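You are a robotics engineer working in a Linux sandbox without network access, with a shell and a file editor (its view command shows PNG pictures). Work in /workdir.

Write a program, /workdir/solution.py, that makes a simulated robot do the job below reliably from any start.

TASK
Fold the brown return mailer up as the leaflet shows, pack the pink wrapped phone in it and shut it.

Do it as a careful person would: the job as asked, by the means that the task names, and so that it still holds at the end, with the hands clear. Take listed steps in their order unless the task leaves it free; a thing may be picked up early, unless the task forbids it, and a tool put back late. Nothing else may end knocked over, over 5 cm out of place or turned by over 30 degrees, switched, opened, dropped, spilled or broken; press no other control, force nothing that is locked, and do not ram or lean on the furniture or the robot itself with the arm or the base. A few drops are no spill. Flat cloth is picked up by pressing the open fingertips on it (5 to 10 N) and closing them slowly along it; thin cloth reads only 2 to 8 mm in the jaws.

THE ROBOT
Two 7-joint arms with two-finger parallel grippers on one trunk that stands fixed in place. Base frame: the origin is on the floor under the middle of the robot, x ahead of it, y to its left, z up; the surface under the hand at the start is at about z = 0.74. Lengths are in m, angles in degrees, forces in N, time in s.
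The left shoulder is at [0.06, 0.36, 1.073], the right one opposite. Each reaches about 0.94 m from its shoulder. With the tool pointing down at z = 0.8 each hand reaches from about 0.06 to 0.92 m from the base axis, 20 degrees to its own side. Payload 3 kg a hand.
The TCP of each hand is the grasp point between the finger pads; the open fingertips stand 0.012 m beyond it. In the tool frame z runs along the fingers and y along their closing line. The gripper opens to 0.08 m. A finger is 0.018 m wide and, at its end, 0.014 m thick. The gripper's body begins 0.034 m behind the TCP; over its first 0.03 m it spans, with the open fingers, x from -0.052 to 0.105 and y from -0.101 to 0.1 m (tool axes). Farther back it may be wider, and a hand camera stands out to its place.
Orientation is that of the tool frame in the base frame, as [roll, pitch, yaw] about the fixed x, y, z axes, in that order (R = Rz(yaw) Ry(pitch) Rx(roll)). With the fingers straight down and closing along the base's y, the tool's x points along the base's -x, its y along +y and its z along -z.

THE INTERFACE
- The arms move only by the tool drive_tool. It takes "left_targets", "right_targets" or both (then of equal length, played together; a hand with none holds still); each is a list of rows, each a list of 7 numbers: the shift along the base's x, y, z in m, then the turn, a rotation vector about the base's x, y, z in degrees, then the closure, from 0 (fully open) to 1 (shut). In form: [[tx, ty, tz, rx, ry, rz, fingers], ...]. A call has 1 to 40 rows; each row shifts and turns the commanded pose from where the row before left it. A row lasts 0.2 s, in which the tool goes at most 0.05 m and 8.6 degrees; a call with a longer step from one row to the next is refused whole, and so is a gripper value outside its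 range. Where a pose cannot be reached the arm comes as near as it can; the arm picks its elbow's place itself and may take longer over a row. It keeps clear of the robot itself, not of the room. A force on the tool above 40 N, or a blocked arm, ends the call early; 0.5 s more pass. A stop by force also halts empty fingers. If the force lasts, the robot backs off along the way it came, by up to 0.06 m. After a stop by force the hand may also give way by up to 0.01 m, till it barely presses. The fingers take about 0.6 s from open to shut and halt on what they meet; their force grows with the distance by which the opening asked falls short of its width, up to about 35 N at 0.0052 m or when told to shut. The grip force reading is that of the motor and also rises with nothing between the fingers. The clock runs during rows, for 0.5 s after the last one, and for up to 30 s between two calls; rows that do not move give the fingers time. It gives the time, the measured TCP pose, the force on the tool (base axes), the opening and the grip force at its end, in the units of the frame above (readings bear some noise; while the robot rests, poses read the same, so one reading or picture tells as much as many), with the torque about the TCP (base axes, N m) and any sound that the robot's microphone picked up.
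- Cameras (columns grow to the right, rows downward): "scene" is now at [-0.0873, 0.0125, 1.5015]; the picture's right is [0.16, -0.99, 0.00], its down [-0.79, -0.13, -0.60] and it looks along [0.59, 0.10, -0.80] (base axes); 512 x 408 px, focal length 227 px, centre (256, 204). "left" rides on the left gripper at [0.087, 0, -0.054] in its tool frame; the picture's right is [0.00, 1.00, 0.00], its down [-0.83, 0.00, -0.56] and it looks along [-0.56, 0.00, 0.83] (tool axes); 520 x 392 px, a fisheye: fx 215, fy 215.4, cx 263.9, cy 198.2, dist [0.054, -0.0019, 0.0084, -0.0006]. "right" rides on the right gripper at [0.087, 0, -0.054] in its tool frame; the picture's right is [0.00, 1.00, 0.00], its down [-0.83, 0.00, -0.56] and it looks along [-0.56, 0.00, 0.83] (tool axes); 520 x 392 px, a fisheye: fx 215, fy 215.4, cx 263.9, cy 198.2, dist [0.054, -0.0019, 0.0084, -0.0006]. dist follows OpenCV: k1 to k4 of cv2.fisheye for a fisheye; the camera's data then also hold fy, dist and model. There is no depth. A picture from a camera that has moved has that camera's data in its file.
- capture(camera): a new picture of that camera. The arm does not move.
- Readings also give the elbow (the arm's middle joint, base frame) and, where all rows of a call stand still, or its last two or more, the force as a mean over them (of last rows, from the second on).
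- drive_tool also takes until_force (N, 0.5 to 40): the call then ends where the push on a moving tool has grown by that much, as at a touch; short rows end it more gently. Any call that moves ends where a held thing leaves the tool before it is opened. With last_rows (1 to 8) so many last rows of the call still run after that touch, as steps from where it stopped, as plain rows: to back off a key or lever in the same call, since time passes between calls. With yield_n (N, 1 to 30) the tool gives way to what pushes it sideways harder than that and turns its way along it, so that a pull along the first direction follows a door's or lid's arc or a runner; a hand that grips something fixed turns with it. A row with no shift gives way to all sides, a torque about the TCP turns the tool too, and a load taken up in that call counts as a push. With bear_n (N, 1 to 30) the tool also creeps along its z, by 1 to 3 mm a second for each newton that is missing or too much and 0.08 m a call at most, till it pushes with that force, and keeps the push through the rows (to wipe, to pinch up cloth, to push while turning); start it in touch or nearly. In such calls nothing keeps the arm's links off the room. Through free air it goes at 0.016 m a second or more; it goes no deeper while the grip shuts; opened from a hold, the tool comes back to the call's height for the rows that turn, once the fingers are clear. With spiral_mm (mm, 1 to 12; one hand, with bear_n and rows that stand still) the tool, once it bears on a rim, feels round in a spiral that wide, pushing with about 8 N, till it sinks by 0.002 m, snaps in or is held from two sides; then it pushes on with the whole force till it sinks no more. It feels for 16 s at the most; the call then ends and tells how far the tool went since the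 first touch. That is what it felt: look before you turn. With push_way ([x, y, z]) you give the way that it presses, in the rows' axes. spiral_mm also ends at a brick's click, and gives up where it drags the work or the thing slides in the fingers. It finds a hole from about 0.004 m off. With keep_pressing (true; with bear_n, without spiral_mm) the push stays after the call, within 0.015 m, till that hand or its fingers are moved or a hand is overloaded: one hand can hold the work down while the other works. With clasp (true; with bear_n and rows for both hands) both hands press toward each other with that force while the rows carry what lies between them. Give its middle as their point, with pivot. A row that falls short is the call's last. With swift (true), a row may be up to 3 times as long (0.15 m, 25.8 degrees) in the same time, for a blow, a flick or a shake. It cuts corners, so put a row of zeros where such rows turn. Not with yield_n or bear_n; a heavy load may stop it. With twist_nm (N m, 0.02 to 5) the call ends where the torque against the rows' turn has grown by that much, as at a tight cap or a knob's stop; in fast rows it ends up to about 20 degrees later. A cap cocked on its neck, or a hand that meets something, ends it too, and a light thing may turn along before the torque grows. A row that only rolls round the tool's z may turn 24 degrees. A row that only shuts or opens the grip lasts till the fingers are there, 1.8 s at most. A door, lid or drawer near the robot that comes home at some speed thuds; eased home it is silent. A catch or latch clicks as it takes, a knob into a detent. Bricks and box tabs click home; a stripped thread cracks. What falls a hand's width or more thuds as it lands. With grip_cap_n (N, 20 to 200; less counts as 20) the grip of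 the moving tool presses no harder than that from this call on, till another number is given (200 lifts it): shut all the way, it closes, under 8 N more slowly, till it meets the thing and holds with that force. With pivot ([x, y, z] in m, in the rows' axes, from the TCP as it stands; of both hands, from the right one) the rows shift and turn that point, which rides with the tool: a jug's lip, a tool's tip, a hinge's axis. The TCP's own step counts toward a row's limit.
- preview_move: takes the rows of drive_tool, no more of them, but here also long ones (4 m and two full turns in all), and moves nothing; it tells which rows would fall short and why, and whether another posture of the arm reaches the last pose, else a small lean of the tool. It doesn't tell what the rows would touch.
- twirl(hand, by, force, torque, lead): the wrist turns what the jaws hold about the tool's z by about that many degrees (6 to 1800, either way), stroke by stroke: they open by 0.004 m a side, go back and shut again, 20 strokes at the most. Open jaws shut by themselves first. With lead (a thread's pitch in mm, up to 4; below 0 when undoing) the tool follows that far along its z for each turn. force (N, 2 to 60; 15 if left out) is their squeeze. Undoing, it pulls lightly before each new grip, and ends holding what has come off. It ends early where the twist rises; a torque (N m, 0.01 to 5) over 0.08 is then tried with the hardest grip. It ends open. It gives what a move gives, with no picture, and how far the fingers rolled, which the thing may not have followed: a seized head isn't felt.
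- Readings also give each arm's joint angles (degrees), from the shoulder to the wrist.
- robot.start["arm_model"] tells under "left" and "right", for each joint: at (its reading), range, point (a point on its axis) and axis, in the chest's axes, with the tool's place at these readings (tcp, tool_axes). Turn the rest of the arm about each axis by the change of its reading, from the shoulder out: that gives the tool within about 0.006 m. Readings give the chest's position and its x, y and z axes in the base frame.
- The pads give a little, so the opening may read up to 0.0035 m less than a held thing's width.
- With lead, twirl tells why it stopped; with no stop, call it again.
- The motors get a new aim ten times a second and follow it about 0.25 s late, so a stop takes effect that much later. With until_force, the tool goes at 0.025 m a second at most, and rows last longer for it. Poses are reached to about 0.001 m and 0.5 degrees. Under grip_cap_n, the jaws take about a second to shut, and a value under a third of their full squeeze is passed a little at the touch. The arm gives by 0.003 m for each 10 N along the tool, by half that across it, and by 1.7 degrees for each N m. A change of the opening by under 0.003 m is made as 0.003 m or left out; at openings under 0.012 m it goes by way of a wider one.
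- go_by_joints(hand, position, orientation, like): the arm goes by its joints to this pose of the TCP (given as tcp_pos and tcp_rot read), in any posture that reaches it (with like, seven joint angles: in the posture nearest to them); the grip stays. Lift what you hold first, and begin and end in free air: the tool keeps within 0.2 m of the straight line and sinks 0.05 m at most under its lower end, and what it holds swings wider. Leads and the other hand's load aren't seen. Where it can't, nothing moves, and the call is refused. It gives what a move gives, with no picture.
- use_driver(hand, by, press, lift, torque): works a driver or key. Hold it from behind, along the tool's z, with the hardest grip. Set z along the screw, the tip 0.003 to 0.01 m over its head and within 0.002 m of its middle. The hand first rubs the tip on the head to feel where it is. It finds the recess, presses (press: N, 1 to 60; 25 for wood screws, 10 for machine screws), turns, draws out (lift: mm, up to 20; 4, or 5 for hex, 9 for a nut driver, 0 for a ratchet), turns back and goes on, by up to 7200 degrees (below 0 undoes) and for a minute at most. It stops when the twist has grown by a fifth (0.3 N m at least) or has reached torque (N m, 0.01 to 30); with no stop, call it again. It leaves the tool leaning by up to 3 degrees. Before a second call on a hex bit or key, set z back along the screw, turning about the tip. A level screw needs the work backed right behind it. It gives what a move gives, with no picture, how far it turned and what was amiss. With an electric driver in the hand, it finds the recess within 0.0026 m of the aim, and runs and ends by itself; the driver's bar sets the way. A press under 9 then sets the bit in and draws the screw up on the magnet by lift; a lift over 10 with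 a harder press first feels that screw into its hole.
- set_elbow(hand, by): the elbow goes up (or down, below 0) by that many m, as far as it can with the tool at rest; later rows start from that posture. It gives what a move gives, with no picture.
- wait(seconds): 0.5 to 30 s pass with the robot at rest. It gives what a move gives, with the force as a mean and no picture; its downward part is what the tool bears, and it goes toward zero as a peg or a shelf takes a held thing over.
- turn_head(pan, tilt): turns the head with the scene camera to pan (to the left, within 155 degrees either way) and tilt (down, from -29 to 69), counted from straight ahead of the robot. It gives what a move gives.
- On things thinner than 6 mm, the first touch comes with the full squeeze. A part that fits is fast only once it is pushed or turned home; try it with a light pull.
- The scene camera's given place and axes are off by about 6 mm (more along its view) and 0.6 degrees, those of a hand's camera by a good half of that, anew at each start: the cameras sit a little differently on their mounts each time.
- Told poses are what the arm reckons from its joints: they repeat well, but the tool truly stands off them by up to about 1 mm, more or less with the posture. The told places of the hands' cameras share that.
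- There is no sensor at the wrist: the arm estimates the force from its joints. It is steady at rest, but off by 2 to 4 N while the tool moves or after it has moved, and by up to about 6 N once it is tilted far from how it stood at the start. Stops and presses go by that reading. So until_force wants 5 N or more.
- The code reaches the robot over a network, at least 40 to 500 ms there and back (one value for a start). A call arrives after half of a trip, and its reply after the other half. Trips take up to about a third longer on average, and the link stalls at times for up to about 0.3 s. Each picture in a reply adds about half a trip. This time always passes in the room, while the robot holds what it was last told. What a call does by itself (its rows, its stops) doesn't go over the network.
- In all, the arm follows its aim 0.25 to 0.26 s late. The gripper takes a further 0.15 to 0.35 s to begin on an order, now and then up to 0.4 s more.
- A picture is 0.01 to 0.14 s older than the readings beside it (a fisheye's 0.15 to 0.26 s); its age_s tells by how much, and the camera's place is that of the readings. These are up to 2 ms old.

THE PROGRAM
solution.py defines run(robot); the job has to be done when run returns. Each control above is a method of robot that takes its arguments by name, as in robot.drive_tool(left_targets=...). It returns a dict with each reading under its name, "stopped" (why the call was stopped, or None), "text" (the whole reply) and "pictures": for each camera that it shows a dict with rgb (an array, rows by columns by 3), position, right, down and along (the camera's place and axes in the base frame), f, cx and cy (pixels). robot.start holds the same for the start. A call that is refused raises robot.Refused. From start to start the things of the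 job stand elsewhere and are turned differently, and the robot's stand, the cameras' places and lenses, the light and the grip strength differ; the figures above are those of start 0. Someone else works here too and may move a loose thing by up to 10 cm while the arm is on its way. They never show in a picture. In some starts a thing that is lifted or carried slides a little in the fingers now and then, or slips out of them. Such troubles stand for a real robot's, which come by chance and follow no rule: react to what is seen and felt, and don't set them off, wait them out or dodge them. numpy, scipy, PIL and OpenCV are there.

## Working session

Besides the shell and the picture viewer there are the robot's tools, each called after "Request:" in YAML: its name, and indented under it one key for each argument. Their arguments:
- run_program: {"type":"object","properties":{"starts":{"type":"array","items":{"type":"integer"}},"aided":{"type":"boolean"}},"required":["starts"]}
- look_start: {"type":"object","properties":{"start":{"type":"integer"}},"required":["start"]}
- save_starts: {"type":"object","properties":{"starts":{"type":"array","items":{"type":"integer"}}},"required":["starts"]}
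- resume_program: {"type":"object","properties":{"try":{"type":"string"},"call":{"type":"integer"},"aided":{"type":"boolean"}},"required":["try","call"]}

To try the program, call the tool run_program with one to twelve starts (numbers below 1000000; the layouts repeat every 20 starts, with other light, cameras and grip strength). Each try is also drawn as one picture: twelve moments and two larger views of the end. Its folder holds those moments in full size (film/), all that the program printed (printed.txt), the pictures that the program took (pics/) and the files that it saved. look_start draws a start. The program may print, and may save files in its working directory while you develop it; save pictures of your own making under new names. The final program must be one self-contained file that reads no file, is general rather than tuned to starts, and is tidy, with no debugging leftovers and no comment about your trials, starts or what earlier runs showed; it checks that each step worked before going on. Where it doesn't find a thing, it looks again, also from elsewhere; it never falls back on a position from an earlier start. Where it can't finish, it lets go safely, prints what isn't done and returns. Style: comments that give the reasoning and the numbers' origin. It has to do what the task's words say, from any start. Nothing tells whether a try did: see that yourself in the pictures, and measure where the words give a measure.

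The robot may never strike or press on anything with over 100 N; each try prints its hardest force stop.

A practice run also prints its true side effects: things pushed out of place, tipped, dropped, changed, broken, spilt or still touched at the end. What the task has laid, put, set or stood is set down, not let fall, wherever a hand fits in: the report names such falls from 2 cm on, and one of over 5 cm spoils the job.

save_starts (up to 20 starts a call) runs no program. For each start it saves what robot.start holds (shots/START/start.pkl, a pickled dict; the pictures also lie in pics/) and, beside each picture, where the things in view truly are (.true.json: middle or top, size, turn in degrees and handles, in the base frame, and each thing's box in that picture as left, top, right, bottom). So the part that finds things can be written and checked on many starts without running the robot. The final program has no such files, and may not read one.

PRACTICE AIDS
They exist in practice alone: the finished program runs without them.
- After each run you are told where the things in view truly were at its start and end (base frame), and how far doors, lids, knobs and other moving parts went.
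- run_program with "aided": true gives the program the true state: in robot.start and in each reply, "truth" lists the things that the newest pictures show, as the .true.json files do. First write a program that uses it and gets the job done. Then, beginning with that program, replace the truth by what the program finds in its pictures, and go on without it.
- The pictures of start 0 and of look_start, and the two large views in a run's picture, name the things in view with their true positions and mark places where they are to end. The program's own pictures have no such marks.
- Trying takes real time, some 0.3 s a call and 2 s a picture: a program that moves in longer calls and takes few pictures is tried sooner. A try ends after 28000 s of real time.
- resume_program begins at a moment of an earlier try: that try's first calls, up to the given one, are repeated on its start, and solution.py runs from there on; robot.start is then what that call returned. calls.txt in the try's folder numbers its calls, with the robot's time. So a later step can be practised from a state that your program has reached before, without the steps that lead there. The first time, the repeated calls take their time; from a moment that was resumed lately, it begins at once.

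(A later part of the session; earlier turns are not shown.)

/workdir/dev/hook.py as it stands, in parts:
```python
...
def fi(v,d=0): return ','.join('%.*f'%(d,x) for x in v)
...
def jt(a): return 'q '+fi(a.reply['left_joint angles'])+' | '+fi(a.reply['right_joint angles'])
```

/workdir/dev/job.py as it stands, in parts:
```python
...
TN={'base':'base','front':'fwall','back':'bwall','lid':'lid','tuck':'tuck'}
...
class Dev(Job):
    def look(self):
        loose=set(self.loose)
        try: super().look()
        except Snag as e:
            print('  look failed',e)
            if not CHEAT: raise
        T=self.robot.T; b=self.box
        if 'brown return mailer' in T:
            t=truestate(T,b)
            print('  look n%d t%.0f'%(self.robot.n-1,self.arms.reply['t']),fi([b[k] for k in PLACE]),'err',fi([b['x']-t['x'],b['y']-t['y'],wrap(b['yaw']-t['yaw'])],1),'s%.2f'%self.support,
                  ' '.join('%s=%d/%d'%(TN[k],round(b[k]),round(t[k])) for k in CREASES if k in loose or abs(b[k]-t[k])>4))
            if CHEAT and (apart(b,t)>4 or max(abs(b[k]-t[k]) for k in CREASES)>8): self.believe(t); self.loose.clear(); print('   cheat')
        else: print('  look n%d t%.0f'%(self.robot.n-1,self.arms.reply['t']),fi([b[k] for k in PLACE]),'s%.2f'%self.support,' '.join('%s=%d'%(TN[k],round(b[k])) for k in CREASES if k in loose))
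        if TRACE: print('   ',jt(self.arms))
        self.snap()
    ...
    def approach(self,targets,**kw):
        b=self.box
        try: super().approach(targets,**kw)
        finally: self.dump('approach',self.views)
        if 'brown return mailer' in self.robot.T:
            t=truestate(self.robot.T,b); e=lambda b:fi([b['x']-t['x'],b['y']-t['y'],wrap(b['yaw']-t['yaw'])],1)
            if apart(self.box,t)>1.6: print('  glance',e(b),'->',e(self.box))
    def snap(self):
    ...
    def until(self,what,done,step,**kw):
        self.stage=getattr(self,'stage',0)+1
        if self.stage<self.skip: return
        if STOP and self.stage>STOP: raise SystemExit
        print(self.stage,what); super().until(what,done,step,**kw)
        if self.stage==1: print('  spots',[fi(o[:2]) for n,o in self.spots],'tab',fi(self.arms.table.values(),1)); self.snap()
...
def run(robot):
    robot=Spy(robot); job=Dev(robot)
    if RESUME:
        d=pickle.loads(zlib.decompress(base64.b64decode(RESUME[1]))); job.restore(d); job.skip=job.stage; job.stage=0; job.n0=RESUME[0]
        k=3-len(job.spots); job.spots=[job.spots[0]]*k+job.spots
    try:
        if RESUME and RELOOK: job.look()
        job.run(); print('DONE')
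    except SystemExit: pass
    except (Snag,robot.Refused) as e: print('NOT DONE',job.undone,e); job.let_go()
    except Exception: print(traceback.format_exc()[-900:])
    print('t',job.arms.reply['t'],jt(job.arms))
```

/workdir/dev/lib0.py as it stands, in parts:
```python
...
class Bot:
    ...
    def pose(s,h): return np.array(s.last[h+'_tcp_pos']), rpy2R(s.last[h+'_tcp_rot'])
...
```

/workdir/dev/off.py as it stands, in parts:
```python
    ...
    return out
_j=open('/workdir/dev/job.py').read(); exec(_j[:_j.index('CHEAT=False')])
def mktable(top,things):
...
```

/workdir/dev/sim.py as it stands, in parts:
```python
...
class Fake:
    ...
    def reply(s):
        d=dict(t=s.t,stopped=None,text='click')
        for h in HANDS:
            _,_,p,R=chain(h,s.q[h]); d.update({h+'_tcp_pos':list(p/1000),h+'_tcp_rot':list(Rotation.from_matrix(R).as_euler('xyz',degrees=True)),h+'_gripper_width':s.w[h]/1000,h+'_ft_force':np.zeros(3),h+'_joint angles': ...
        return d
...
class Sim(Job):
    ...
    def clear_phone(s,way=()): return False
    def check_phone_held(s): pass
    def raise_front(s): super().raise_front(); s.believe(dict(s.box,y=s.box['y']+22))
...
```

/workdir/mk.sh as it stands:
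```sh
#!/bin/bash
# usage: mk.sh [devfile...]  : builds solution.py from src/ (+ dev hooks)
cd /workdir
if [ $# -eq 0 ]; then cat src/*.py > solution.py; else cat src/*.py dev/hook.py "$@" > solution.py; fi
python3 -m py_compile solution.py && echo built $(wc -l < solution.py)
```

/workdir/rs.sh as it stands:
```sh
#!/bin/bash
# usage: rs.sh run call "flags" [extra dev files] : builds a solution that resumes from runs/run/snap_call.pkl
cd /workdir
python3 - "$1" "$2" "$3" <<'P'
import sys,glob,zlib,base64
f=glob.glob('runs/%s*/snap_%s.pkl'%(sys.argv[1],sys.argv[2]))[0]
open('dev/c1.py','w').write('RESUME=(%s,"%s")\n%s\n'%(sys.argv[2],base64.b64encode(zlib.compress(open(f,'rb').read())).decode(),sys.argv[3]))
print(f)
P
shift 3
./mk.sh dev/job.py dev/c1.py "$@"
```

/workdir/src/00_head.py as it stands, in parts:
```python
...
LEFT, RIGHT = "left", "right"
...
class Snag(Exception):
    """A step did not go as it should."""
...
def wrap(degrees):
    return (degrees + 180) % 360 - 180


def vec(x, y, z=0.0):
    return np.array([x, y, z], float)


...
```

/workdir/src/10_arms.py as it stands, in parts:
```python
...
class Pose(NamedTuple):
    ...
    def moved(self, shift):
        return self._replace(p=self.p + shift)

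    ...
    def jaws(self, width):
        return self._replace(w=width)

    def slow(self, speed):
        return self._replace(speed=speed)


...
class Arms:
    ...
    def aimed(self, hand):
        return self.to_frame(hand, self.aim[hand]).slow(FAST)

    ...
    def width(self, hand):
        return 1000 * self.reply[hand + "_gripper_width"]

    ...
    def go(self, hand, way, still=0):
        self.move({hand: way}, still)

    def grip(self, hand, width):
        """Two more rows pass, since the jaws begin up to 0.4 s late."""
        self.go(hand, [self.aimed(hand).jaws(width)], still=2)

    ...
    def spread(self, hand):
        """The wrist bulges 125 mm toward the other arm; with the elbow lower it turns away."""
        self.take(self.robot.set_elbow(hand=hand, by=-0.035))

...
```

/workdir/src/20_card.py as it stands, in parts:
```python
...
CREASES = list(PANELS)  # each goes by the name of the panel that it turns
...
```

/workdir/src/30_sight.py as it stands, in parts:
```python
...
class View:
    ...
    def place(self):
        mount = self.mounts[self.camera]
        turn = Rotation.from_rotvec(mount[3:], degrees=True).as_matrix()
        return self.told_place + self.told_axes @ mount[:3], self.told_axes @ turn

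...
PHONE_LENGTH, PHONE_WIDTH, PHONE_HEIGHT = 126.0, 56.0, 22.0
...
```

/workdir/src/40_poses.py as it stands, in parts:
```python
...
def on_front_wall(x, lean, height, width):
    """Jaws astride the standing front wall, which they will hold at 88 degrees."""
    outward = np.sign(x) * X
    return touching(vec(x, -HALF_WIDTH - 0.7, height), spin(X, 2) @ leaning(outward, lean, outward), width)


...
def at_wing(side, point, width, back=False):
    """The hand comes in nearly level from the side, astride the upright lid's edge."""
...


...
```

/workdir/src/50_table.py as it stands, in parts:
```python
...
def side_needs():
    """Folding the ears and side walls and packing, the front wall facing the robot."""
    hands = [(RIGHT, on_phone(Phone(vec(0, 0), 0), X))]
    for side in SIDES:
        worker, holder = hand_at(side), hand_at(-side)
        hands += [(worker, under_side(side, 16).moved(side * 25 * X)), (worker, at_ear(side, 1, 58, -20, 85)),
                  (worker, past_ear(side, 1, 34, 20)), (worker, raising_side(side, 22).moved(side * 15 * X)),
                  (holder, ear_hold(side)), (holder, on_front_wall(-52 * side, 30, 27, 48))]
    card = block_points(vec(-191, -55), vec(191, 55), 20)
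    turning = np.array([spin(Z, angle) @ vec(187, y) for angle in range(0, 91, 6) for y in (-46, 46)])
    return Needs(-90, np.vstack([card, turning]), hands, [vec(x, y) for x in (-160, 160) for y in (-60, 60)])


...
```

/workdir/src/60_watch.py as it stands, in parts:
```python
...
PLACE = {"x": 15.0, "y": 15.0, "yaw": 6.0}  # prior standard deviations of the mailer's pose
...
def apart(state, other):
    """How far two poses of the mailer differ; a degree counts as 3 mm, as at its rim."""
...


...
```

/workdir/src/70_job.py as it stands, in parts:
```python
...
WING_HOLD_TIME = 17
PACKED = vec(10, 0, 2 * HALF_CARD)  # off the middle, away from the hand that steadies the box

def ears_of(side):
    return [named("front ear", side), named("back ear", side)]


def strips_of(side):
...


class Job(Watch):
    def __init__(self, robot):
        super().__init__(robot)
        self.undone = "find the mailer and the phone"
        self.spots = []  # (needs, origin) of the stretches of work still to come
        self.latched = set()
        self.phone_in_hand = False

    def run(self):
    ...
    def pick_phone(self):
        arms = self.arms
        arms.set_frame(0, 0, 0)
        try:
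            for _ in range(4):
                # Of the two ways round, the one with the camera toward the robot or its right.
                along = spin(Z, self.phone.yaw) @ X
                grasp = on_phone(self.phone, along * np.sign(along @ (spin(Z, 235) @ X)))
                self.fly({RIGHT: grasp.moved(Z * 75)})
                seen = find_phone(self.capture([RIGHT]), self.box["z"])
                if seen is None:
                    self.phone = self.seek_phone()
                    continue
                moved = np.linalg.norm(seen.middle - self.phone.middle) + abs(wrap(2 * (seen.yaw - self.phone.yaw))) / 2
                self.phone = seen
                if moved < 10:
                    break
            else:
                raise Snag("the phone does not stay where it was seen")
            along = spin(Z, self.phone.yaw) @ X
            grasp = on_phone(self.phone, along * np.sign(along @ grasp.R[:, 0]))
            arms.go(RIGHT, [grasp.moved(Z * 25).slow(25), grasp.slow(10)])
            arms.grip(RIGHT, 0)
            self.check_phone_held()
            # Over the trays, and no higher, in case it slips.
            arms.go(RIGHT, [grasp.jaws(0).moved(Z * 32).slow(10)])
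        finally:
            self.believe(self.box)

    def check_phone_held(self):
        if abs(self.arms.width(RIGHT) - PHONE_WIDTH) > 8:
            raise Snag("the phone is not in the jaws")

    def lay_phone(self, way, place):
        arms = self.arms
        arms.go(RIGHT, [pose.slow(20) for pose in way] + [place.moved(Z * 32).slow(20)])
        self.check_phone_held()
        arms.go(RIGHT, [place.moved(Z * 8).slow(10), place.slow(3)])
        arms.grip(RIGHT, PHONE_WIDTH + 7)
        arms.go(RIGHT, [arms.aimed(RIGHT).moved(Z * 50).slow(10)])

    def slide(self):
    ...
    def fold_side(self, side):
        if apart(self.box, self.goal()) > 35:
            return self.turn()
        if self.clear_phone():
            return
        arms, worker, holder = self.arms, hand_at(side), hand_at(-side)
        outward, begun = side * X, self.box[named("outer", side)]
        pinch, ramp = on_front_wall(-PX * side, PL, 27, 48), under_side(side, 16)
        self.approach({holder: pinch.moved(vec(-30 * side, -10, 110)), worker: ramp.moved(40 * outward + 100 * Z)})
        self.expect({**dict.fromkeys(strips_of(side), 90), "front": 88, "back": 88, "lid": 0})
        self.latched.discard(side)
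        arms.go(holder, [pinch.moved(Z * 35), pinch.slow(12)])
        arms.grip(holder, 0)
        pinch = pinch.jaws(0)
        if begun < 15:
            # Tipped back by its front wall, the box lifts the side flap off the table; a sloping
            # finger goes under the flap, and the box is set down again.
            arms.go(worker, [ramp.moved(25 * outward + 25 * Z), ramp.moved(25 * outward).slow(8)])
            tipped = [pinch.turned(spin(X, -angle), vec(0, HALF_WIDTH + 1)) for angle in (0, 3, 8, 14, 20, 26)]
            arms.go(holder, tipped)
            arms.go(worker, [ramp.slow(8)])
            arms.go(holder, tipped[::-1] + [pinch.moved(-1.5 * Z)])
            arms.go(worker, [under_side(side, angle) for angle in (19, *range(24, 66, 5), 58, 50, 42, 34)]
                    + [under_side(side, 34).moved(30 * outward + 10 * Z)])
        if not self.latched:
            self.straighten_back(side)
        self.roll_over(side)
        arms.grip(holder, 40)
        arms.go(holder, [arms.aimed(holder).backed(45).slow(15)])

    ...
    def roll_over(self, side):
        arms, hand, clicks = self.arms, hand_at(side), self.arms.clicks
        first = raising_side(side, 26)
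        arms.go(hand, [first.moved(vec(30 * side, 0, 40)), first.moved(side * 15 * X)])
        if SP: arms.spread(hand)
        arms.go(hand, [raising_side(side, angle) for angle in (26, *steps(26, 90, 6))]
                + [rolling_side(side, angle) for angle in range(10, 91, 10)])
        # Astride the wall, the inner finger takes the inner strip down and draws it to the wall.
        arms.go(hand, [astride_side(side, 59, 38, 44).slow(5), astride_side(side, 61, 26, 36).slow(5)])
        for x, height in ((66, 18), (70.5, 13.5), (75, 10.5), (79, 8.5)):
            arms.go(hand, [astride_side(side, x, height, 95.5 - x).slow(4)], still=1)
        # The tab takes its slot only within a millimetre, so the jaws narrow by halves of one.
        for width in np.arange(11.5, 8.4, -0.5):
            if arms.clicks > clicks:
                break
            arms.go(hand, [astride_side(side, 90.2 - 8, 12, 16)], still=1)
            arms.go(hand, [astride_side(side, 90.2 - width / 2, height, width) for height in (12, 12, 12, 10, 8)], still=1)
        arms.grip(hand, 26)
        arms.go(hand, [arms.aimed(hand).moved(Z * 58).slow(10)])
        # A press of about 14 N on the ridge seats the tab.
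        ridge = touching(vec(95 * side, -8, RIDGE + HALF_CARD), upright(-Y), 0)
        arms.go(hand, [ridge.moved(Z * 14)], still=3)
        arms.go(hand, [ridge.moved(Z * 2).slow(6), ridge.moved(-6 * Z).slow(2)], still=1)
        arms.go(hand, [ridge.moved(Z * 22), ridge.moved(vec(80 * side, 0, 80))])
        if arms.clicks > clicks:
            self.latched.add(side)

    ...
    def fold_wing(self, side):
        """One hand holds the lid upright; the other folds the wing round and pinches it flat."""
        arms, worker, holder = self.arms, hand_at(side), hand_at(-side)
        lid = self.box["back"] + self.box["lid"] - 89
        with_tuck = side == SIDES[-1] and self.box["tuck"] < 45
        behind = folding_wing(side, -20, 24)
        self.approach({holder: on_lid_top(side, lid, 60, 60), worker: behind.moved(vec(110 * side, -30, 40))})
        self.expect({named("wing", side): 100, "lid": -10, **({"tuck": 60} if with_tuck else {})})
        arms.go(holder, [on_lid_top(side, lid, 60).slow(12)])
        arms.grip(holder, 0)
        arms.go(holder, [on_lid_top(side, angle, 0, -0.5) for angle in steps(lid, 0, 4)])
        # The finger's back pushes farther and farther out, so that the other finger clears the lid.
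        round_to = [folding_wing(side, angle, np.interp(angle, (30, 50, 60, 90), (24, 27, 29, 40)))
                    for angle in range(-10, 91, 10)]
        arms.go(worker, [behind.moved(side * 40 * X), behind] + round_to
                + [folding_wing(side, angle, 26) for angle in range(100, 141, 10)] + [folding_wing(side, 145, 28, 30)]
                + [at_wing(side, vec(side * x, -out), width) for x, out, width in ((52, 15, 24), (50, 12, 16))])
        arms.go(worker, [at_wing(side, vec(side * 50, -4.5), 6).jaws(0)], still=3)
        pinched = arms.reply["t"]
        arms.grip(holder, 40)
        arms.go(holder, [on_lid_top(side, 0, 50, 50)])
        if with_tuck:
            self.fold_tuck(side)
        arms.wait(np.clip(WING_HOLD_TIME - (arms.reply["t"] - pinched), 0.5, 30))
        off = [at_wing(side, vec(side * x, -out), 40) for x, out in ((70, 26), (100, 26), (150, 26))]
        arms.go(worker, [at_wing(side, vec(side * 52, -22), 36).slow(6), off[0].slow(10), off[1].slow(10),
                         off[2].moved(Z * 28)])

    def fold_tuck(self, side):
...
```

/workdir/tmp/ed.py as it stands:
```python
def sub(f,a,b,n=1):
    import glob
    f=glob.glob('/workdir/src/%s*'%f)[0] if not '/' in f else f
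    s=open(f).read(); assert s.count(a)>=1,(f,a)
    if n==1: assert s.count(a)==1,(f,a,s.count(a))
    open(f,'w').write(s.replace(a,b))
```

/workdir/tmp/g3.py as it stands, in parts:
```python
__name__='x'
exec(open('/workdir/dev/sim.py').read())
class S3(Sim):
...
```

```bash
cd /workdir; export OMP_NUM_THREADS=1; python3 - <<'P'
exec(open('tmp/ed.py').read())
sub('70','        if SP: arms.spread(hand)\n','        arms.spread(hand)\n')
sub('70','on_front_wall(-PX * side, PL, 27, 48)','on_front_wall(-56 * side, 27, 27, 48)')
sub('50','on_front_wall(-52 * side, 30, 27, 48)','on_front_wall(-56 * side, 27, 27, 48)')
sub('70','''        self.phone_in_hand = False
''','')
sub('70','''            arms.grip(RIGHT, 0)
            self.check_phone_held()
            # Over the trays, and no higher, in case it slips.
            arms.go(RIGHT, [grasp.jaws(0).moved(Z * 32).slow(10)])
''','''            arms.grip(RIGHT, 0)
            if not self.holds_phone():
                raise Snag("the phone is not in the jaws")
            arms.go(RIGHT, [grasp.jaws(0).moved(Z * PHONE_LIFT).slow(10)])
''')
sub('70','''    def check_phone_held(self):
        if abs(self.arms.width(RIGHT) - PHONE_WIDTH) > 8:
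            raise Snag("the phone is not in the jaws")

    def lay_phone(self, way, place):
        arms = self.arms
        arms.go(RIGHT, [pose.slow(20) for pose in way] + [place.moved(Z * 32).slow(20)])
        self.check_phone_held()
        arms.go(RIGHT, [place.moved(Z * 8).slow(10), place.slow(3)])
        arms.grip(RIGHT, PHONE_WIDTH + 7)
        arms.go(RIGHT, [arms.aimed(RIGHT).moved(Z * 50).slow(10)])
''','''    def holds_phone(self):
        return abs(self.arms.width(RIGHT) - PHONE_WIDTH) < 8

    def lay_phone(self, way, place):
        """Carry the phone that way to its place; if the arm can't, back to where it lay."""
        arms = self.arms
        way = [pose.slow(20) for pose in (arms.aimed(RIGHT), *way, place.moved(Z * PHONE_LIFT))]
        try:
            arms.go(RIGHT, way[1:])
        except Snag:
            if self.holds_phone():
                corners = np.array([pose.p for pose in way])
                off = np.linalg.norm(corners - arms.aimed(RIGHT).p, axis=1)
                passed = np.argmin(off[:-1] + off[1:] - np.linalg.norm(np.diff(corners, axis=0), axis=1))
                arms.go(RIGHT, way[passed::-1])
                self.set_phone_down(way[0].moved(-PHONE_LIFT * Z))
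            raise
        if not self.holds_phone():
            raise Snag("the phone has slipped out of the jaws")
        self.set_phone_down(place)

    def set_phone_down(self, place):
        arms = self.arms
        arms.go(RIGHT, [place.moved(Z * 8).slow(10), place.slow(3)])
        arms.grip(RIGHT, PHONE_WIDTH + 7)
        arms.go(RIGHT, [arms.aimed(RIGHT).moved(Z * 50).slow(10)])
''')
sub('70','''PACKED = vec''','''PHONE_LIFT = 32  # over the trays, and no higher, in case the phone slips
PACKED = vec''')
sub('dev/sim.py','def check_phone_held(s): pass','def holds_phone(s): return True')
P
python3 dev/sim.py "[[(460,110),(465,90),(420,90)]]"; ./rs.sh 096 257 "CHEAT=True; TRACE=True"
```

```text
[(460, 110), (465, 90), (420, 90)]
  look_out:1196 l q3=163
  raise_front:1556 gap 18 L3
  raise_front:1557 gap 15 L3
  raise_back:1582 r q7=118
  raise_back:1586 r q7=117; gap 17 R3
  press_wall:1567<raise_back:1588 r q7=115
  fold_ears:1624 SHORT l 3
  pack:1722 l q4=173
  close:1775 gap 18 R3; hh 2 1.2
  close:1781 gap 18 R3
t534 l:sw9>27 r79/55(raise_back:1579) r-93/54(fold_ears:1603) l-76/89(fold_side:1638) r:sw5>23 l:sw2>23 l100/140(pack:1707) l:sw7>31 l162/118(fold_wing:1730)
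runs/096_start17/snap_257.pkl
built 1904
```

Request:
resume_program:
  try: "096_start17"
  call: 257
  aided: true

```text
start 17: the program ran to its end; ended at 662 s after 93 calls; force stops 0; side effects: none; picture: runs/098_start17/film.png
truly, at the start (base frame, m): brown return mailer middle [0.426, 0.065, 0.741], turned -17.0 degrees; pink wrapped phone middle [0.539, -0.114, 0.751], turned 156.0 degrees; brown return mailer inside top [0.427, 0.068, 0.743], turned -17.0 degrees; red front shell middle [0.564, -0.318, 0.751], turned -90.0 degrees; white keypad middle [0.424, -0.318, 0.756], turned -90.0 degrees; brown return mailer right front ear middle [0.512, -0.038, 0.741], turned to -0.0 degrees (shut 90.0, open 0.0); green keypad board middle [0.564, -0.403, 0.754], turned -90.0 degrees; small display middle [0.424, -0.403, 0.755], turned -90.0 degrees; large parts board middle [0.507, -0.403, 0.746], turned -90.0 degrees; brown return mailer front wall middle [0.405, -0.006, 0.741], turned to 0.0 degrees (shut 90.0, open 0.0); brown return mailer tuck flap middle [0.49, 0.27, 0.741], turned to -0.0 degrees (shut 90.0, open 0.0); brown return mailer right inner wall middle [0.586, 0.016, 0.741], turned to 0.0 degrees (shut 90.0, open 0.0); brown return mailer right wall top middle [0.562, 0.023, 0.741], turned to 0.0 degrees (shut 90.0, open 0.0); brown return mailer lid middle [0.469, 0.205, 0.741], turned to -0.0 degrees (shut 90.0, open 0.0); brown return mailer right outer wall middle [0.537, 0.03, 0.741], turned to -0.0 degrees (shut 90.0, open 0.0); brown return mailer left lid wing middle [0.376, 0.235, 0.741], turned to 0.0 degrees (shut 90.0, open 0.0)
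truly, at the end (base frame, m): brown return mailer right wall top middle [0.453, -0.056, 0.787], turned to 83.6 degrees (shut 90.0, open 0.0); brown return mailer left wall top middle [0.424, 0.123, 0.787], turned to 88.3 degrees (shut 90.0, open 0.0); brown return mailer right outer wall middle [0.453, -0.059, 0.764], turned to 89.4 degrees (shut 90.0, open 0.0); brown return mailer right lid wing middle [0.45, -0.044, 0.769], turned to 103.3 degrees (shut 90.0, open 0.0); brown return mailer right inner wall middle [0.452, -0.052, 0.766], turned to 95.4 degrees (shut 90.0, open 0.0); brown return mailer left outer wall middle [0.423, 0.126, 0.764], turned to 89.4 degrees (shut 90.0, open 0.0); brown return mailer left lid wing middle [0.425, 0.111, 0.769], turned to 103.3 degrees (shut 90.0, open 0.0); brown return mailer left inner wall middle [0.424, 0.119, 0.765], turned to 90.8 degrees (shut 90.0, open 0.0); brown return mailer lid middle [0.439, 0.034, 0.784], turned to 90.9 degrees (shut 90.0, open 0.0); brown return mailer back wall middle [0.489, 0.042, 0.764], turned to 91.6 degrees (shut 90.0, open 0.0); brown return mailer front wall middle [0.387, 0.025, 0.764], turned to 88.9 degrees (shut 90.0, open 0.0); white keypad middle [0.424, -0.318, 0.756], turned -90.0 degrees; red front shell middle [0.564, -0.318, 0.751], turned -90.0 degrees; small display middle [0.424, -0.403, 0.755], turned -90.0 degrees; large parts board middle [0.507, -0.403, 0.746], turned -90.0 degrees; green keypad board middle [0.564, -0.403, 0.754], turned -90.0 degrees
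truly, parts that move: brown return mailer right front ear turns from 90 (shut) to 0 (open) degrees: -0 at the start, -0 to 89.4 on the way, 89.4 at the end; brown return mailer front wall turns from 90 (shut) to 0 (open) degrees: 0 at the start, 0 to 89.5 on the way, 88.9 at the end; brown return mailer tuck flap turns from 90 (shut) to 0 (open) degrees: -0 at the start, -0.3 to 119.7 on the way, 88.6 at the end; brown return mailer right inner wall turns from 90 (shut) to 0 (open) degrees: 0 at the start, 0 to 95.4 on the way, 95.4 at the end; brown return mailer right wall top turns from 90 (shut) to 0 (open) degrees: 0 at the start, 0 to 83.7 on the way, 83.6 at the end; brown return mailer lid turns from 90 (shut) to 0 (open) degrees: -0 at the start, -65 to 90.9 on the way, 90.9 at the end; brown return mailer right outer wall turns from 90 (shut) to 0 (open) degrees: -0 at the start, -0 to 89.4 on the way, 89.4 at the end; brown return mailer left lid wing turns from 90 (shut) to 0 (open) degrees: 0 at the start, -0.4 to 172 on the way, 103.3 at the end
9 roll the side walls over
10 pack the phone
  look n31 t534 419,90,-90 err 0.2,0.6,0.0 s0.88 lid=-32/-32
    q -144,18,156,156,7,38,-83 | -21,-8,56,143,27,37,-75
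11 fold the lid's wings
  look n50 t580 427,-26,-96 err -0.3,1.4,0.0 s0.93 lid=-17/-15 Rfear=85/89 Rwing=105/104
    q -0,-19,15,157,25,41,-96 | 9,-6,28,145,23,35,-71
12 fold the lid's wings
  look n70 t621 446,37,-81 err -0.8,1.8,-0.2 s0.88 lid=-11/-12 tuck=58/61 Rfear=83/89 Lwing=99/104
    q -2,-12,31,150,28,37,-82 | 11,-14,12,153,23,38,-86
13 shut the lid
  glance -0.8,1.8,-0.2 -> 0.6,1.8,0.1
  look n93 t662 438,35,-81 err -0.0,0.6,0.4 s0.94 lid=90/91 tuck=83/89 Rfear=82/89 Rwing=92/103 Lwing=92/103
   cheat
    q -9,-15,30,152,29,41,-92 | 109,-49,-82,144,-52,51,-25
DONE
t 661.7 q -9,-15,30,152,29,41,-92 | 109,-49,-82,144,-52,51,-25
```

```bash
cd /workdir; python3 tmp/lg.py 098 16 93 | cut -c1-200
```

```text
16 driv 513 l:-67,-52,42 F0,3,2 w3 r:10,-1,59 F1,-1,2 w55  Ltop=88 Lout=89 fwall=88 bwall=85 Rtop=84 Rinn=95 Rout=89 lid=-34 Rfear=89 | 463,90,-90
17 driv 515 l:-66,-53,42 F-1,2,1 w3 r:10,1,28 F1,2,4 w55  lid=-65 | 462,90,-91
18 driv 517 l:-66,-53,42 F-0,-3,4 w3 r:10,2,30 F1,2,3 w62  lid=-58 | 462,90,-91
19 driv 518 l:-67,-52,42 F2,1,1 w3 r:9,1,75 F1,0,0 w64  bwall=89 lid=-34 | 461,89,-91
20 driv 522 l:-67,-52,42 F1,-1,2 w3 r:130,-79,146 F-0,-1,-1 w64  lid=-32 | 461,89,-91
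21 driv 523 l:-67,-52,44 F1,-0,-3 w3 r:129,-78,146 F-1,-1,-1 w64  | 460,89,-91
22 driv 525 l:-66,-52,44 F2,0,0 w3 r:127,-40,146 F-1,-0,-1 w64  | 419,89,-90
23 driv 526 l:-66,-52,42 F4,-1,-1 w3  | 419,89,-90
24 driv 527 l:-66,-52,42 F4,-0,-0 w36  | 419,89,-90
25 driv 529 l:-166,-62,151 F1,-0,1 w36 r:127,-39,146 F-0,1,-1 w64  | 419,89,-90
26 set_ 531 l:-166,-62,151 F1,-2,0 w36 r:128,-40,146 F-0,1,-2 w64  | 419,89,-90 left hand out of reach, approached as far as the arm can: row 1
27 set_ 532 l:-166,-62,152 F1,-2,0 w36 r:127,-40,146 F-0,1,-1 w64  | 419,89,-90 right hand out of reach, approached as far as the arm can: row 1
28 driv 534 l:-161,24,220 F1,2,-1 w80 r:159,24,220 F-1,1,-1 w80  | 419,89,-90
32 go_b 540 l:-161,24,221 F0,-2,-2 w80 r:159,24,220 F-1,1,-0 w80  | 419,89,-90
33 go_b 542 l:-161,24,221 F-0,-2,-2 w80 r:159,24,220 F-0,0,-0 w80  | 419,89,-90
34 driv 545 l:54,141,192 F-0,1,-1 w60 r:228,71,153 F-2,1,-0 w50  | 419,89,-90
38 driv 547 l:54,109,141 F-2,1,-0 w60 r:228,71,153 F-2,2,-0 w50  | 419,89,-90
39 driv 549 l:54,109,141 F-2,1,-0 w3 r:228,71,153 F-2,1,-0 w50  lid=-30 | 419,89,-90
40 driv 551 l:54,57,157 F-0,0,-0 w3 r:228,76,153 F-2,2,-1 w50  tuck=4 lid=-5 bwall=91 | 414,89,-90
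41 driv 556 l:54,58,157 F0,0,-1 w3 r:65,54,113 F0,0,-2 w16  Rwing=165 | 413,89,-90
42 driv 558 l:54,52,158 F3,-0,0 w3 r:63,50,112 F-0,-0,-2 w6  Rwing=172 tuck=1 lid=-2 | 420,89,-91
43 driv 559 l:53,50,157 F3,-1,1 w40 r:64,49,113 F-1,1,-1 w6  | 423,90,-92
44 driv 561 l:53,51,208 F-0,0,0 w50 r:64,50,113 F-2,1,-2 w6  | 423,91,-93
45 wait 575 l:54,50,207 F-1,1,0 w50 r:64,49,113 F-2,1,-1 w6  | 424,91,-93
46 driv 577 l:-43,32,208 F-1,0,1 w50 r:67,42,141 F-2,0,-2 w40  Rwing=106 lid=-12 | 433,-3,-99
47 driv 580 l:-276,-22,221 F1,-1,-1 w80 r:42,12,220 F-1,-0,-0 w80  Rwing=104 lid=-15 | 427,-27,-96
51 go_b 583 l:-275,-22,221 F1,-1,0 w80 r:42,12,220 F-0,-0,-0 w80  | 427,-27,-96
52 driv 586 l:-231,70,153 F3,-2,1 w50 r:-56,93,212 F1,1,0 w60  | 427,-27,-96
56 driv 588 l:-230,70,153 F3,-2,2 w50 r:-56,78,154 F-0,0,0 w60  | 427,-27,-96
57 driv 590 r:-56,78,154 F-0,0,0 w3  | 427,-27,-96
58 driv 592 l:-231,72,153 F3,-2,2 w50 r:-56,55,157 F-0,1,-0 w3  lid=-3 | 425,-27,-96
59 driv 597 l:-67,50,114 F2,-3,4 w16 r:-57,55,157 F2,0,4 w3  Lwing=159 tuck=3 | 424,-27,-96
60 driv 598 l:-66,52,114 F1,-3,4 w6 r:-56,54,157 F3,-2,4 w3  Lwing=172 | 425,-27,-95
61 driv 600 l:-66,50,114 F3,-3,4 w6 r:-56,52,157 F0,1,-0 w40  | 428,-29,-94
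62 driv 602 l:-66,51,114 F3,-3,3 w6 r:-56,54,207 F0,1,1 w50  | 428,-30,-93
63 driv 607 l:-66,50,114 F3,-5,2 w6 r:-28,50,145 F1,1,5 w50  tuck=120 lid=0 | 429,-30,-93
64 driv 608 l:-66,50,114 F4,-1,3 w6 r:-27,44,230 F-0,0,-2 w50  tuck=62 | 430,-30,-93
65 wait 616 l:-67,51,114 F4,-2,4 w6 r:-29,45,230 F-1,0,-2 w50  | 429,-31,-93
66 driv 618 l:-91,57,142 F2,-2,3 w40 r:44,22,230 F-0,0,-2 w50  Lwing=104 lid=-12 | 447,35,-81
67 driv 621 l:-98,8,220 F0,0,-0 w80 r:217,-42,221 F-0,-0,-0 w80  | 447,35,-81
71 driv 625 l:-343,37,335 F2,2,-1 w80 r:217,-42,221 F0,0,0 w80  | 447,35,-81
72 go_b 626 l:-343,37,335 F0,1,-0 w80 r:217,-42,221 F1,0,-0 w80  | 447,35,-81
73 go_b 628 r:217,-42,221 F0,0,0 w80  | 447,35,-81
74 driv 631 l:-343,37,335 F-0,3,-1 w80 r:-2,74,225 F1,-1,-0 w60  | 447,35,-81
78 driv 639 l:-344,31,335 F0,1,-2 w80 r:-3,-52,105 F-0,1,2 w60  tuck=64 lid=57 | 453,35,-81
79 driv 643 l:-3,35,69 F-1,1,2 w60 r:-3,-54,104 F0,1,-0 w60  tuck=62 | 456,35,-81
80 driv 644 l:-2,35,68 F2,-0,1 w60 r:-2,-81,96 F1,2,-0 w60  | 455,36,-81
81 driv 646 l:-2,35,67 F-1,2,-0 w60 r:-2,-58,74 F1,-3,0 w60  tuck=108 | 456,36,-81
82 driv 647 l:-1,35,64 F-0,1,3 w60 r:-3,-57,68 F3,-3,-1 w60  tuck=111 lid=62 | 456,36,-81
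83 driv 648 l:-1,35,61 F2,3,5 w60 r:-2,-59,65 F1,-2,-0 w60  tuck=108 lid=65 | 456,36,-81
84 driv 649 l:-2,35,57 F-1,3,6 w60 r:-2,-61,64 F2,-2,-1 w60  tuck=103 lid=69 | 456,36,-81
85 driv 650 l:-2,35,56 F-2,2,8 w60 r:-2,-63,64 F2,2,-1 w60  lid=70 | 456,36,-81
86 driv 652 l:-1,36,53 F0,0,2 w60 r:-2,-134,107 F0,2,-0 w60  lid=73 tuck=101 | 454,36,-81
87 driv 654 l:-1,36,50 F-1,-0,3 w72 r:-1,-118,107 F1,2,-0 w60  lid=91 tuck=89 | 438,34,-81
88 driv 656 l:-1,39,113 F-1,-1,-2 w72 r:-1,-118,107 F1,2,-1 w60  | 438,34,-81
89 set_ 658 l:-1,39,113 F-0,1,-0 w72 r:-1,-118,107 F1,2,-0 w60  | 438,34,-81 right hand out of reach, approached as far as the arm can: row 1
90 driv 662 l:-159,36,220 F0,1,-0 w80 r:156,-13,220 F1,1,-0 w80  | 438,34,-81
```

View /workdir/runs/098_start17/film.png

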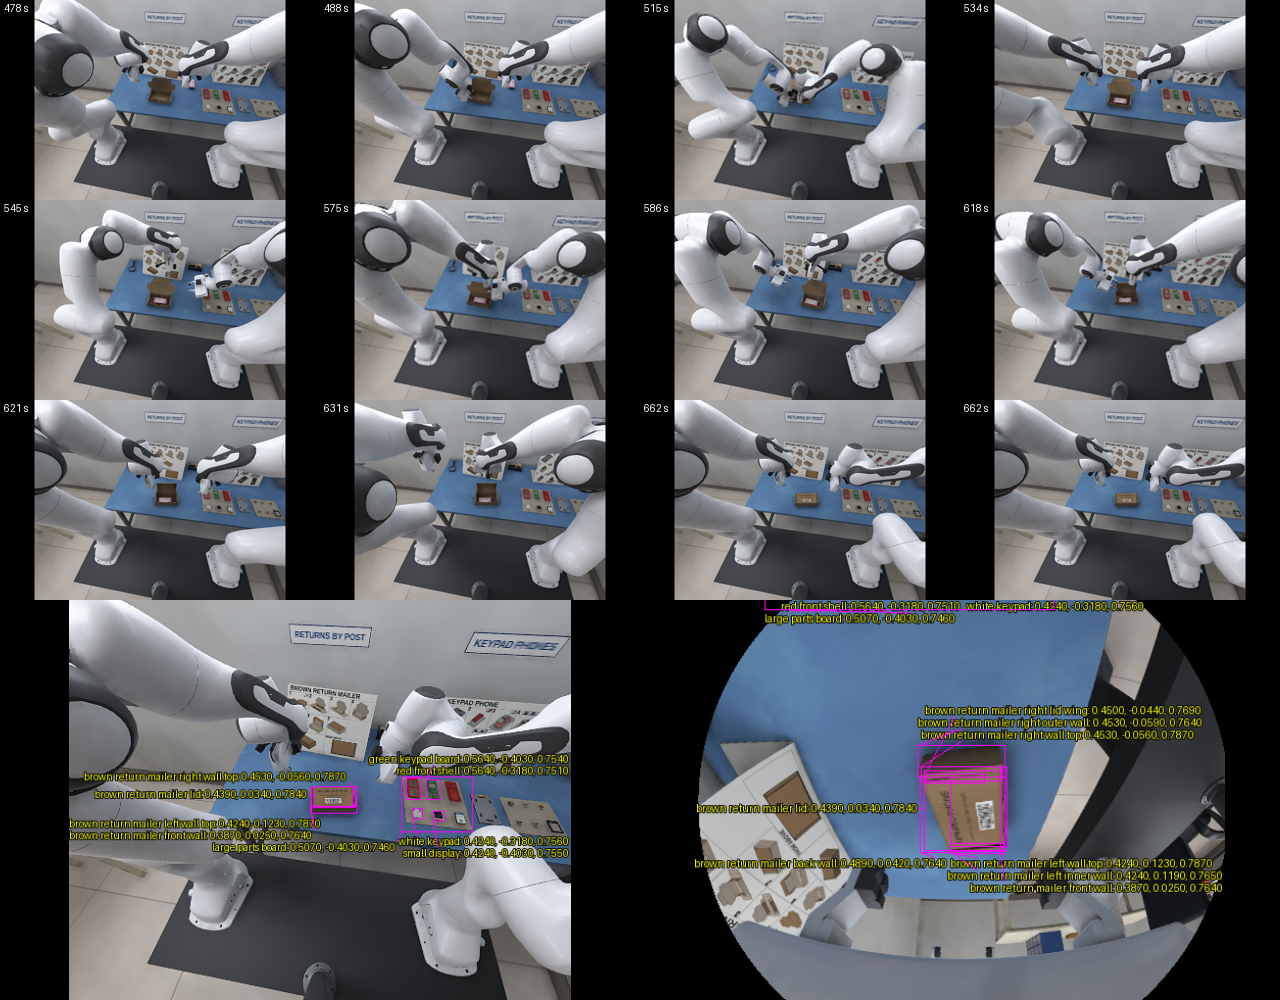

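```bash
cd /workdir; sed -n 272,335p dev/prim.py; cat dev/e54.py dev/e55.py | head -60
```

```text
def onlid(lam,w):
    """pose given for the upright lid, turned with the lid by lam (forward)"""
    return (HL+Rx(lam)@(w[0]-HL),Rx(lam)@w[1],w[2])
def toppinch(s,w,du=0,x=55):
    R=toolR(-Z*cosd(4)+s*Xv*sind(4),-s*Xv)
    return (HL+[s*x,0,98+du]-R[:,2]*12.4,R,G(w))
def wingpose(s,x,n,w,u=62,tau=20):
    """front finger's pad-side tip corner at x, n in front of the lid's mid-plane"""
    R=toolR(-s*Xv*cosd(tau)-Z*sind(tau),-Z)
    return (HL+[s*(x+9*sind(tau)),-n+w/2,u]-R[:,2]*12.4,R,G(w))
def wing(b,s,wait=20):
    W=Rr if s>0 else L; w=50
    def C1(a,r): return wingpose(s,82+r*cosd(a)+1.5*sind(a),r*sind(a)-1.5*cosd(a)-14,w)
    def C2(a,r,w=w): return wingpose(s,82+r*cosd(a)+1.5*sind(a),r*sind(a)-1.5*cosd(a),w)
    c0=C1(-20,24)
    b.go(**{W:[off(c0,[s*70,-30,40]),off(c0,[s*40,0,0]),c0]}); b.cap(W); b.rep('behind'); jt(b)
    for grp in (((-10,24),(0,24),(10,24),(20,24)),((30,24),(40,25),(50,27),(60,29)),((70,33),(80,37),(90,40))):
        b.go(**{W:[C1(*g) for g in grp]}); b.rep('w%d'%grp[-1][0])
    b.go(**{W:[C2(a,26) for a in (100,110,120,130,140)]}); b.rep('w140')
    b.go(**{W:[C2(145,28,30),wingpose(s,52,15,24),wingpose(s,50,12,16)]}); b.rep('in')
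    p,R,g=wingpose(s,50,4.5,6)
    b.go(**{W:[(p,R,1)]},still=3); b.rep('squeezed')
    if wait: b.last=b.r.wait(seconds=wait); b.rep('waited')
def wingoff(b,s):
    W=Rr if s>0 else L
    b.go(**{W:[(*wingpose(s,52,22,36),6),(*wingpose(s,70,26,40),10),(*wingpose(s,100,26,40),10),wingpose(s,150,26,40,u=90)]}); b.rep('off')
def drag(b,h,c,yaw,dz=3):
    p,R=b.cur(h); d=b.B.T@(np.array([c[0],c[1],740.3])-b.o); da=(yaw-b.yaw+180)%360-180
    n=int(max(np.linalg.norm(d)/10,abs(da)/4))+1
    T=lambda f,z:(Rz(da*f)@p+d*f+Z*z,Rz(da*f)@R)
    b.go(**{h:[(*T(0,dz),None,3)]+[T(f,dz) for f in np.arange(1,n+1)/n]+[(*T(1,0),None,3)]}); b.setbox(c,yaw); b.rep('dragged')
def tuckpose(s,u,n,w=50,x=25):
    R=toolR(-Z,-s*Xv)
    return (HL+[s*x,-n+w/2,u+12.4],R,G(w))
def tuck(b,s,top=125):
    W=L if s>0 else Rr
    C1=lambda a,r:tuckpose(s,100+r*cosd(a)+1.5*sind(a),r*sind(a)-1.5*cosd(a)-14)
    C2=lambda a,r:tuckpose(s,100+r*cosd(a)+1.5*sind(a),r*sind(a)-1.5*cosd(a))
    c0=C1(-18,33)
    b.go(**{W:[off(c0,[0,0,25]),c0]}); b.rep('behind')
    for grp in (((-9,32),(0,32),(10,32),(20,32)),((30,32),(40,32),(50,33),(60,35)),((70,38),(80,42),(90,45))):
        b.go(**{W:[C1(*g) for g in grp]}); b.rep('t%d'%grp[-1][0])
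    b.go(**{W:[C2(a,31) for a in range(100,top+1,5)]},still=2); b.rep('t%d'%top)
    b.go(**{W:[C2(a,31) for a in range(top-10,89,-10)]+[tuckpose(s,125,31),tuckpose(s,170,31)]}); b.rep('rel')
def lidpress(lam,u,gap=0,t=25,w=60):
    R=toolR(-Z*cosd(t)-Yv*sind(t),Yv); U=Rx(lam)@Z; N=Rx(lam)@Yv
    return (HL+u*U+(1.5+gap+9*abs(R[:,0]@N))*N-R[:,2]*12.4,R,G(w))
def tuckpush(y,z,t=20,w=60):
    R=toolR(-Z*cosd(t)+Yv*sind(t),-Yv)
    return (np.array([0,y,z])-R@[-9,0,12.4],R,G(w))
def ontuck(th,be,r):
    a=be-th; return (HL[1]-99.8*cosd(th)-r*cosd(a)-1.5*sind(a),HL[2]+99.8*sind(th)-r*sind(a)+1.5*cosd(a))
def pulltuck(lam,be=62,r=8,gap=-1.5,t=None,w=60):
    if t is None: t=np.clip(lam-35,0,28)
    R=toolR(-Z*cosd(t)+Yv*sind(t),-Yv); D=Rx(lam+be)@Z; N=Rx(lam+be)@Yv
    return (HL+99.8*(Rx(lam)@Z)+r*D+(1.5+gap+9*abs(R[:,0]@N))*N-R[:,2]*12.4,R,G(w))
def hook(th,dy=0,dz=0,t=36,w=59):
    """rear fingertip against the back wall, front fingertip on the lid that stands th open"""
    R=toolR(-Z*cosd(t)-Yv*sind(t),-Xv); e=np.array([0,cosd(t),-sind(t)])
    y=53.5-w*cosd(t); z=HL[2]+(HL[1]-y)*np.tan(np.radians(th))+1.5/cosd(th)
    return (np.array([0,y+dy,z+dz])+e*w/2-R[:,2]*12.4,R,G(w))
def run(robot):
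    b=Bot(robot); b.cap('scene'); b.setbox(); b.g[Rr]=1
    s=1
    b.go(right=[(None,None,G(60))],still=3)
    c=b.cur(Rr)[0]; b.go(right=[(c+Z*60,),(np.array([230,0,230]),)]); b.cap('scene'); b.rep('free'); b.setbox(); lam=angs(b)['lid']
    b.joints(L,[-120,40,260],toppinch(s,60)[1],[10,10,20,140,-30,48,-38])
    b.go(left=[(np.array([20,40,240]),toppinch(s,60)[1],G(60)),onlid(lam,toppinch(s,60,50))]); jt(b)
    b.go(left=[(*onlid(lam,toppinch(s,60,0)),12),onlid(lam,toppinch(s,0,0))],still=2); b.cap('scene'); b.rep('top')
    b.go(left=[onlid(a,toppinch(s,0,-0.5)) for a in np.linspace(lam,0,5)[1:]]); b.rep('upright')
    wing(b,s,0)
    b.go(left=[(None,None,G(40))],still=2); b.go(left=[toppinch(s,50,50)]); b.cap('scene'); b.rep('free')
    tuck(b,s); wingoff(b,s); b.cap('scene'); b.rep()
def run(robot):
    b=Bot(robot); b.cap('scene'); b.setbox(); lam=angs(b)['lid']
    p0=lidpress(lam,88,14); q0=tuckpush(-57,33,35)
    b.go(left=[(np.array([0,130,260]),p0[1],p0[2]),off(p0,[0,15,50]),p0],right=[(np.array([200,-60,200]),)]); jt(b)
    b.joints(Rr,*off(q0,[40,-50,110])[:2],[30,20,20,150,-20,60,40]); b.go(right=[off(q0,[0,-40,40]),off(q0,[0,-10,0]),(*q0,5)]); jt(b); b.cap('right'); b.rep('ready')
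    b.o=b.o+b.B@[0,-4,0]
    U=lambda a:np.interp(a,[0,30,60,78,90],[88,76,42,42,60]); D=lambda a:-np.interp(a,[0,40,60],[0,1,2])
    for grp in ((-8,-2,4,10),(15,20,25),(30,35,39)):
        b.go(left=[lidpress(a,U(a),D(a)) for a in grp]); b.rep('l%d'%grp[-1])
    b.go(right=[tuckpush(-100,45,35),tuckpush(-110,100)])
    for grp in ((44,48),(52,56,60)):
        b.go(left=[lidpress(a,U(a),D(a)) for a in grp]); b.rep('l%d'%grp[-1])
    b.cap('right')
    T=lambda be,r=29,th=30:tuckpush(*ontuck(th,be,r))
    b.go(right=[T(35,32)]); b.rep('over')
    for grp in ((45,55,65,75),(85,95),(102,108,112)):
        b.go(right=[T(a) for a in grp]); b.rep('t%d'%grp[-1])
    for th,y,z in ((26,-40,60),(22,-41.5,56),(18,-44,54),(15,-46.5,54)):
        b.go(left=[(*lidpress(90-th,42,-2),2)],right=[(*tuckpush(y,z),2)]); b.rep('th%d'%th)
    b.cap('right')
    b.go(right=[(*tuckpush(-60,58),5),tuckpush(-120,100)]); b.rep('away')
    for a in (80,85,90):
        b.go(left=[(*lidpress(a,U(a),-3),4)]); b.rep('l%d'%a)
    b.go(left=[(*lidpress(90,80,-3),5)]); b.rep('home'); b.cap('right')
    b.go(left=[(*lidpress(90,80,10),4),lidpress(90,60,100)]); b.rep('free'); b.last=b.r.wait(seconds=10); b.cap('scene'); b.rep('end')
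```

```bash
cd /workdir; export OMP_NUM_THREADS=1; python3 - <<'P'
exec(open('tmp/ed.py').read())
sub('70','''        off = [at_wing(side, vec(side * x, -out), 40) for x, out in ((70, 26), (100, 26), (150, 26))]
        arms.go(worker, [at_wing(side, vec(side * 52, -22), 36).slow(6), off[0].slow(10), off[1].slow(10),
                         off[2].moved(Z * 28)])
''','''        # The jaws open wider than the wing is long, or its edge would jam on the pad as that leaves.
        off = [at_wing(side, vec(side * x, -42), 72) for x in (50, 100, 150)]
        arms.go(worker, [off[0].slow(1.5), off[1].slow(12), off[2].moved(Z * 28)])
''')
sub('70','''        if arms.clicks > clicks:
            self.latched.add(side)
''','''        if arms.clicks > clicks:
            self.latched.add(side)
            self.loose -= set(strips_of(side)[1:])
''')
sub('dev/job.py','''            print('  look n%d t%.0f'%(self.robot.n-1,self.arms.reply['t']),fi([b[k] for k in PLACE]),'err',fi([b['x']-t['x'],b['y']-t['y'],wrap(b['yaw']-t['yaw'])],1),'s%.2f'%self.support,
                  ' '.join('%s=%d/%d'%(TN[k],round(b[k]),round(t[k])) for k in CREASES if k in loose or abs(b[k]-t[k])>4))''',
'''            KEY={3:['front'],4:['back'],6:ears_of(1),7:ears_of(-1),11:['wing +1'],12:['wing -1','tuck'],13:['lid']}.get(self.stage,[])
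            print(' %d:n%d'%(self.stage,self.robot.n-1+self.n0),fi([b[k] for k in PLACE]),'err '+fi([b['x']-t['x'],b['y']-t['y'],wrap(b['yaw']-t['yaw'])],1) if apart(b,t)>2.5 else '','s%.2f'%self.support if self.support<.8 else '',
                  ' '.join('%s=%d/%d'%(TN[k],round(b[k]),round(t[k])) for k in CREASES if k in KEY or abs(b[k]-t[k])>(12 if self.stage>7 else 6)),end=';')''')
sub('dev/job.py',"print(self.stage,what); super()","super()")
sub('dev/job.py',"if apart(self.box,t)>1.6: print('  glance',e(b),'->',e(self.box))","if apart(self.box,t)>3: print('  glance',e(b),'->',e(self.box),end=';')")
sub('dev/job.py',"print('t',job.arms.reply['t'],jt(job.arms))","pass")
P
echo "CHEAT=False" > dev/c1.py; ./mk.sh dev/job.py dev/c1.py
```

```text
built 1905
```

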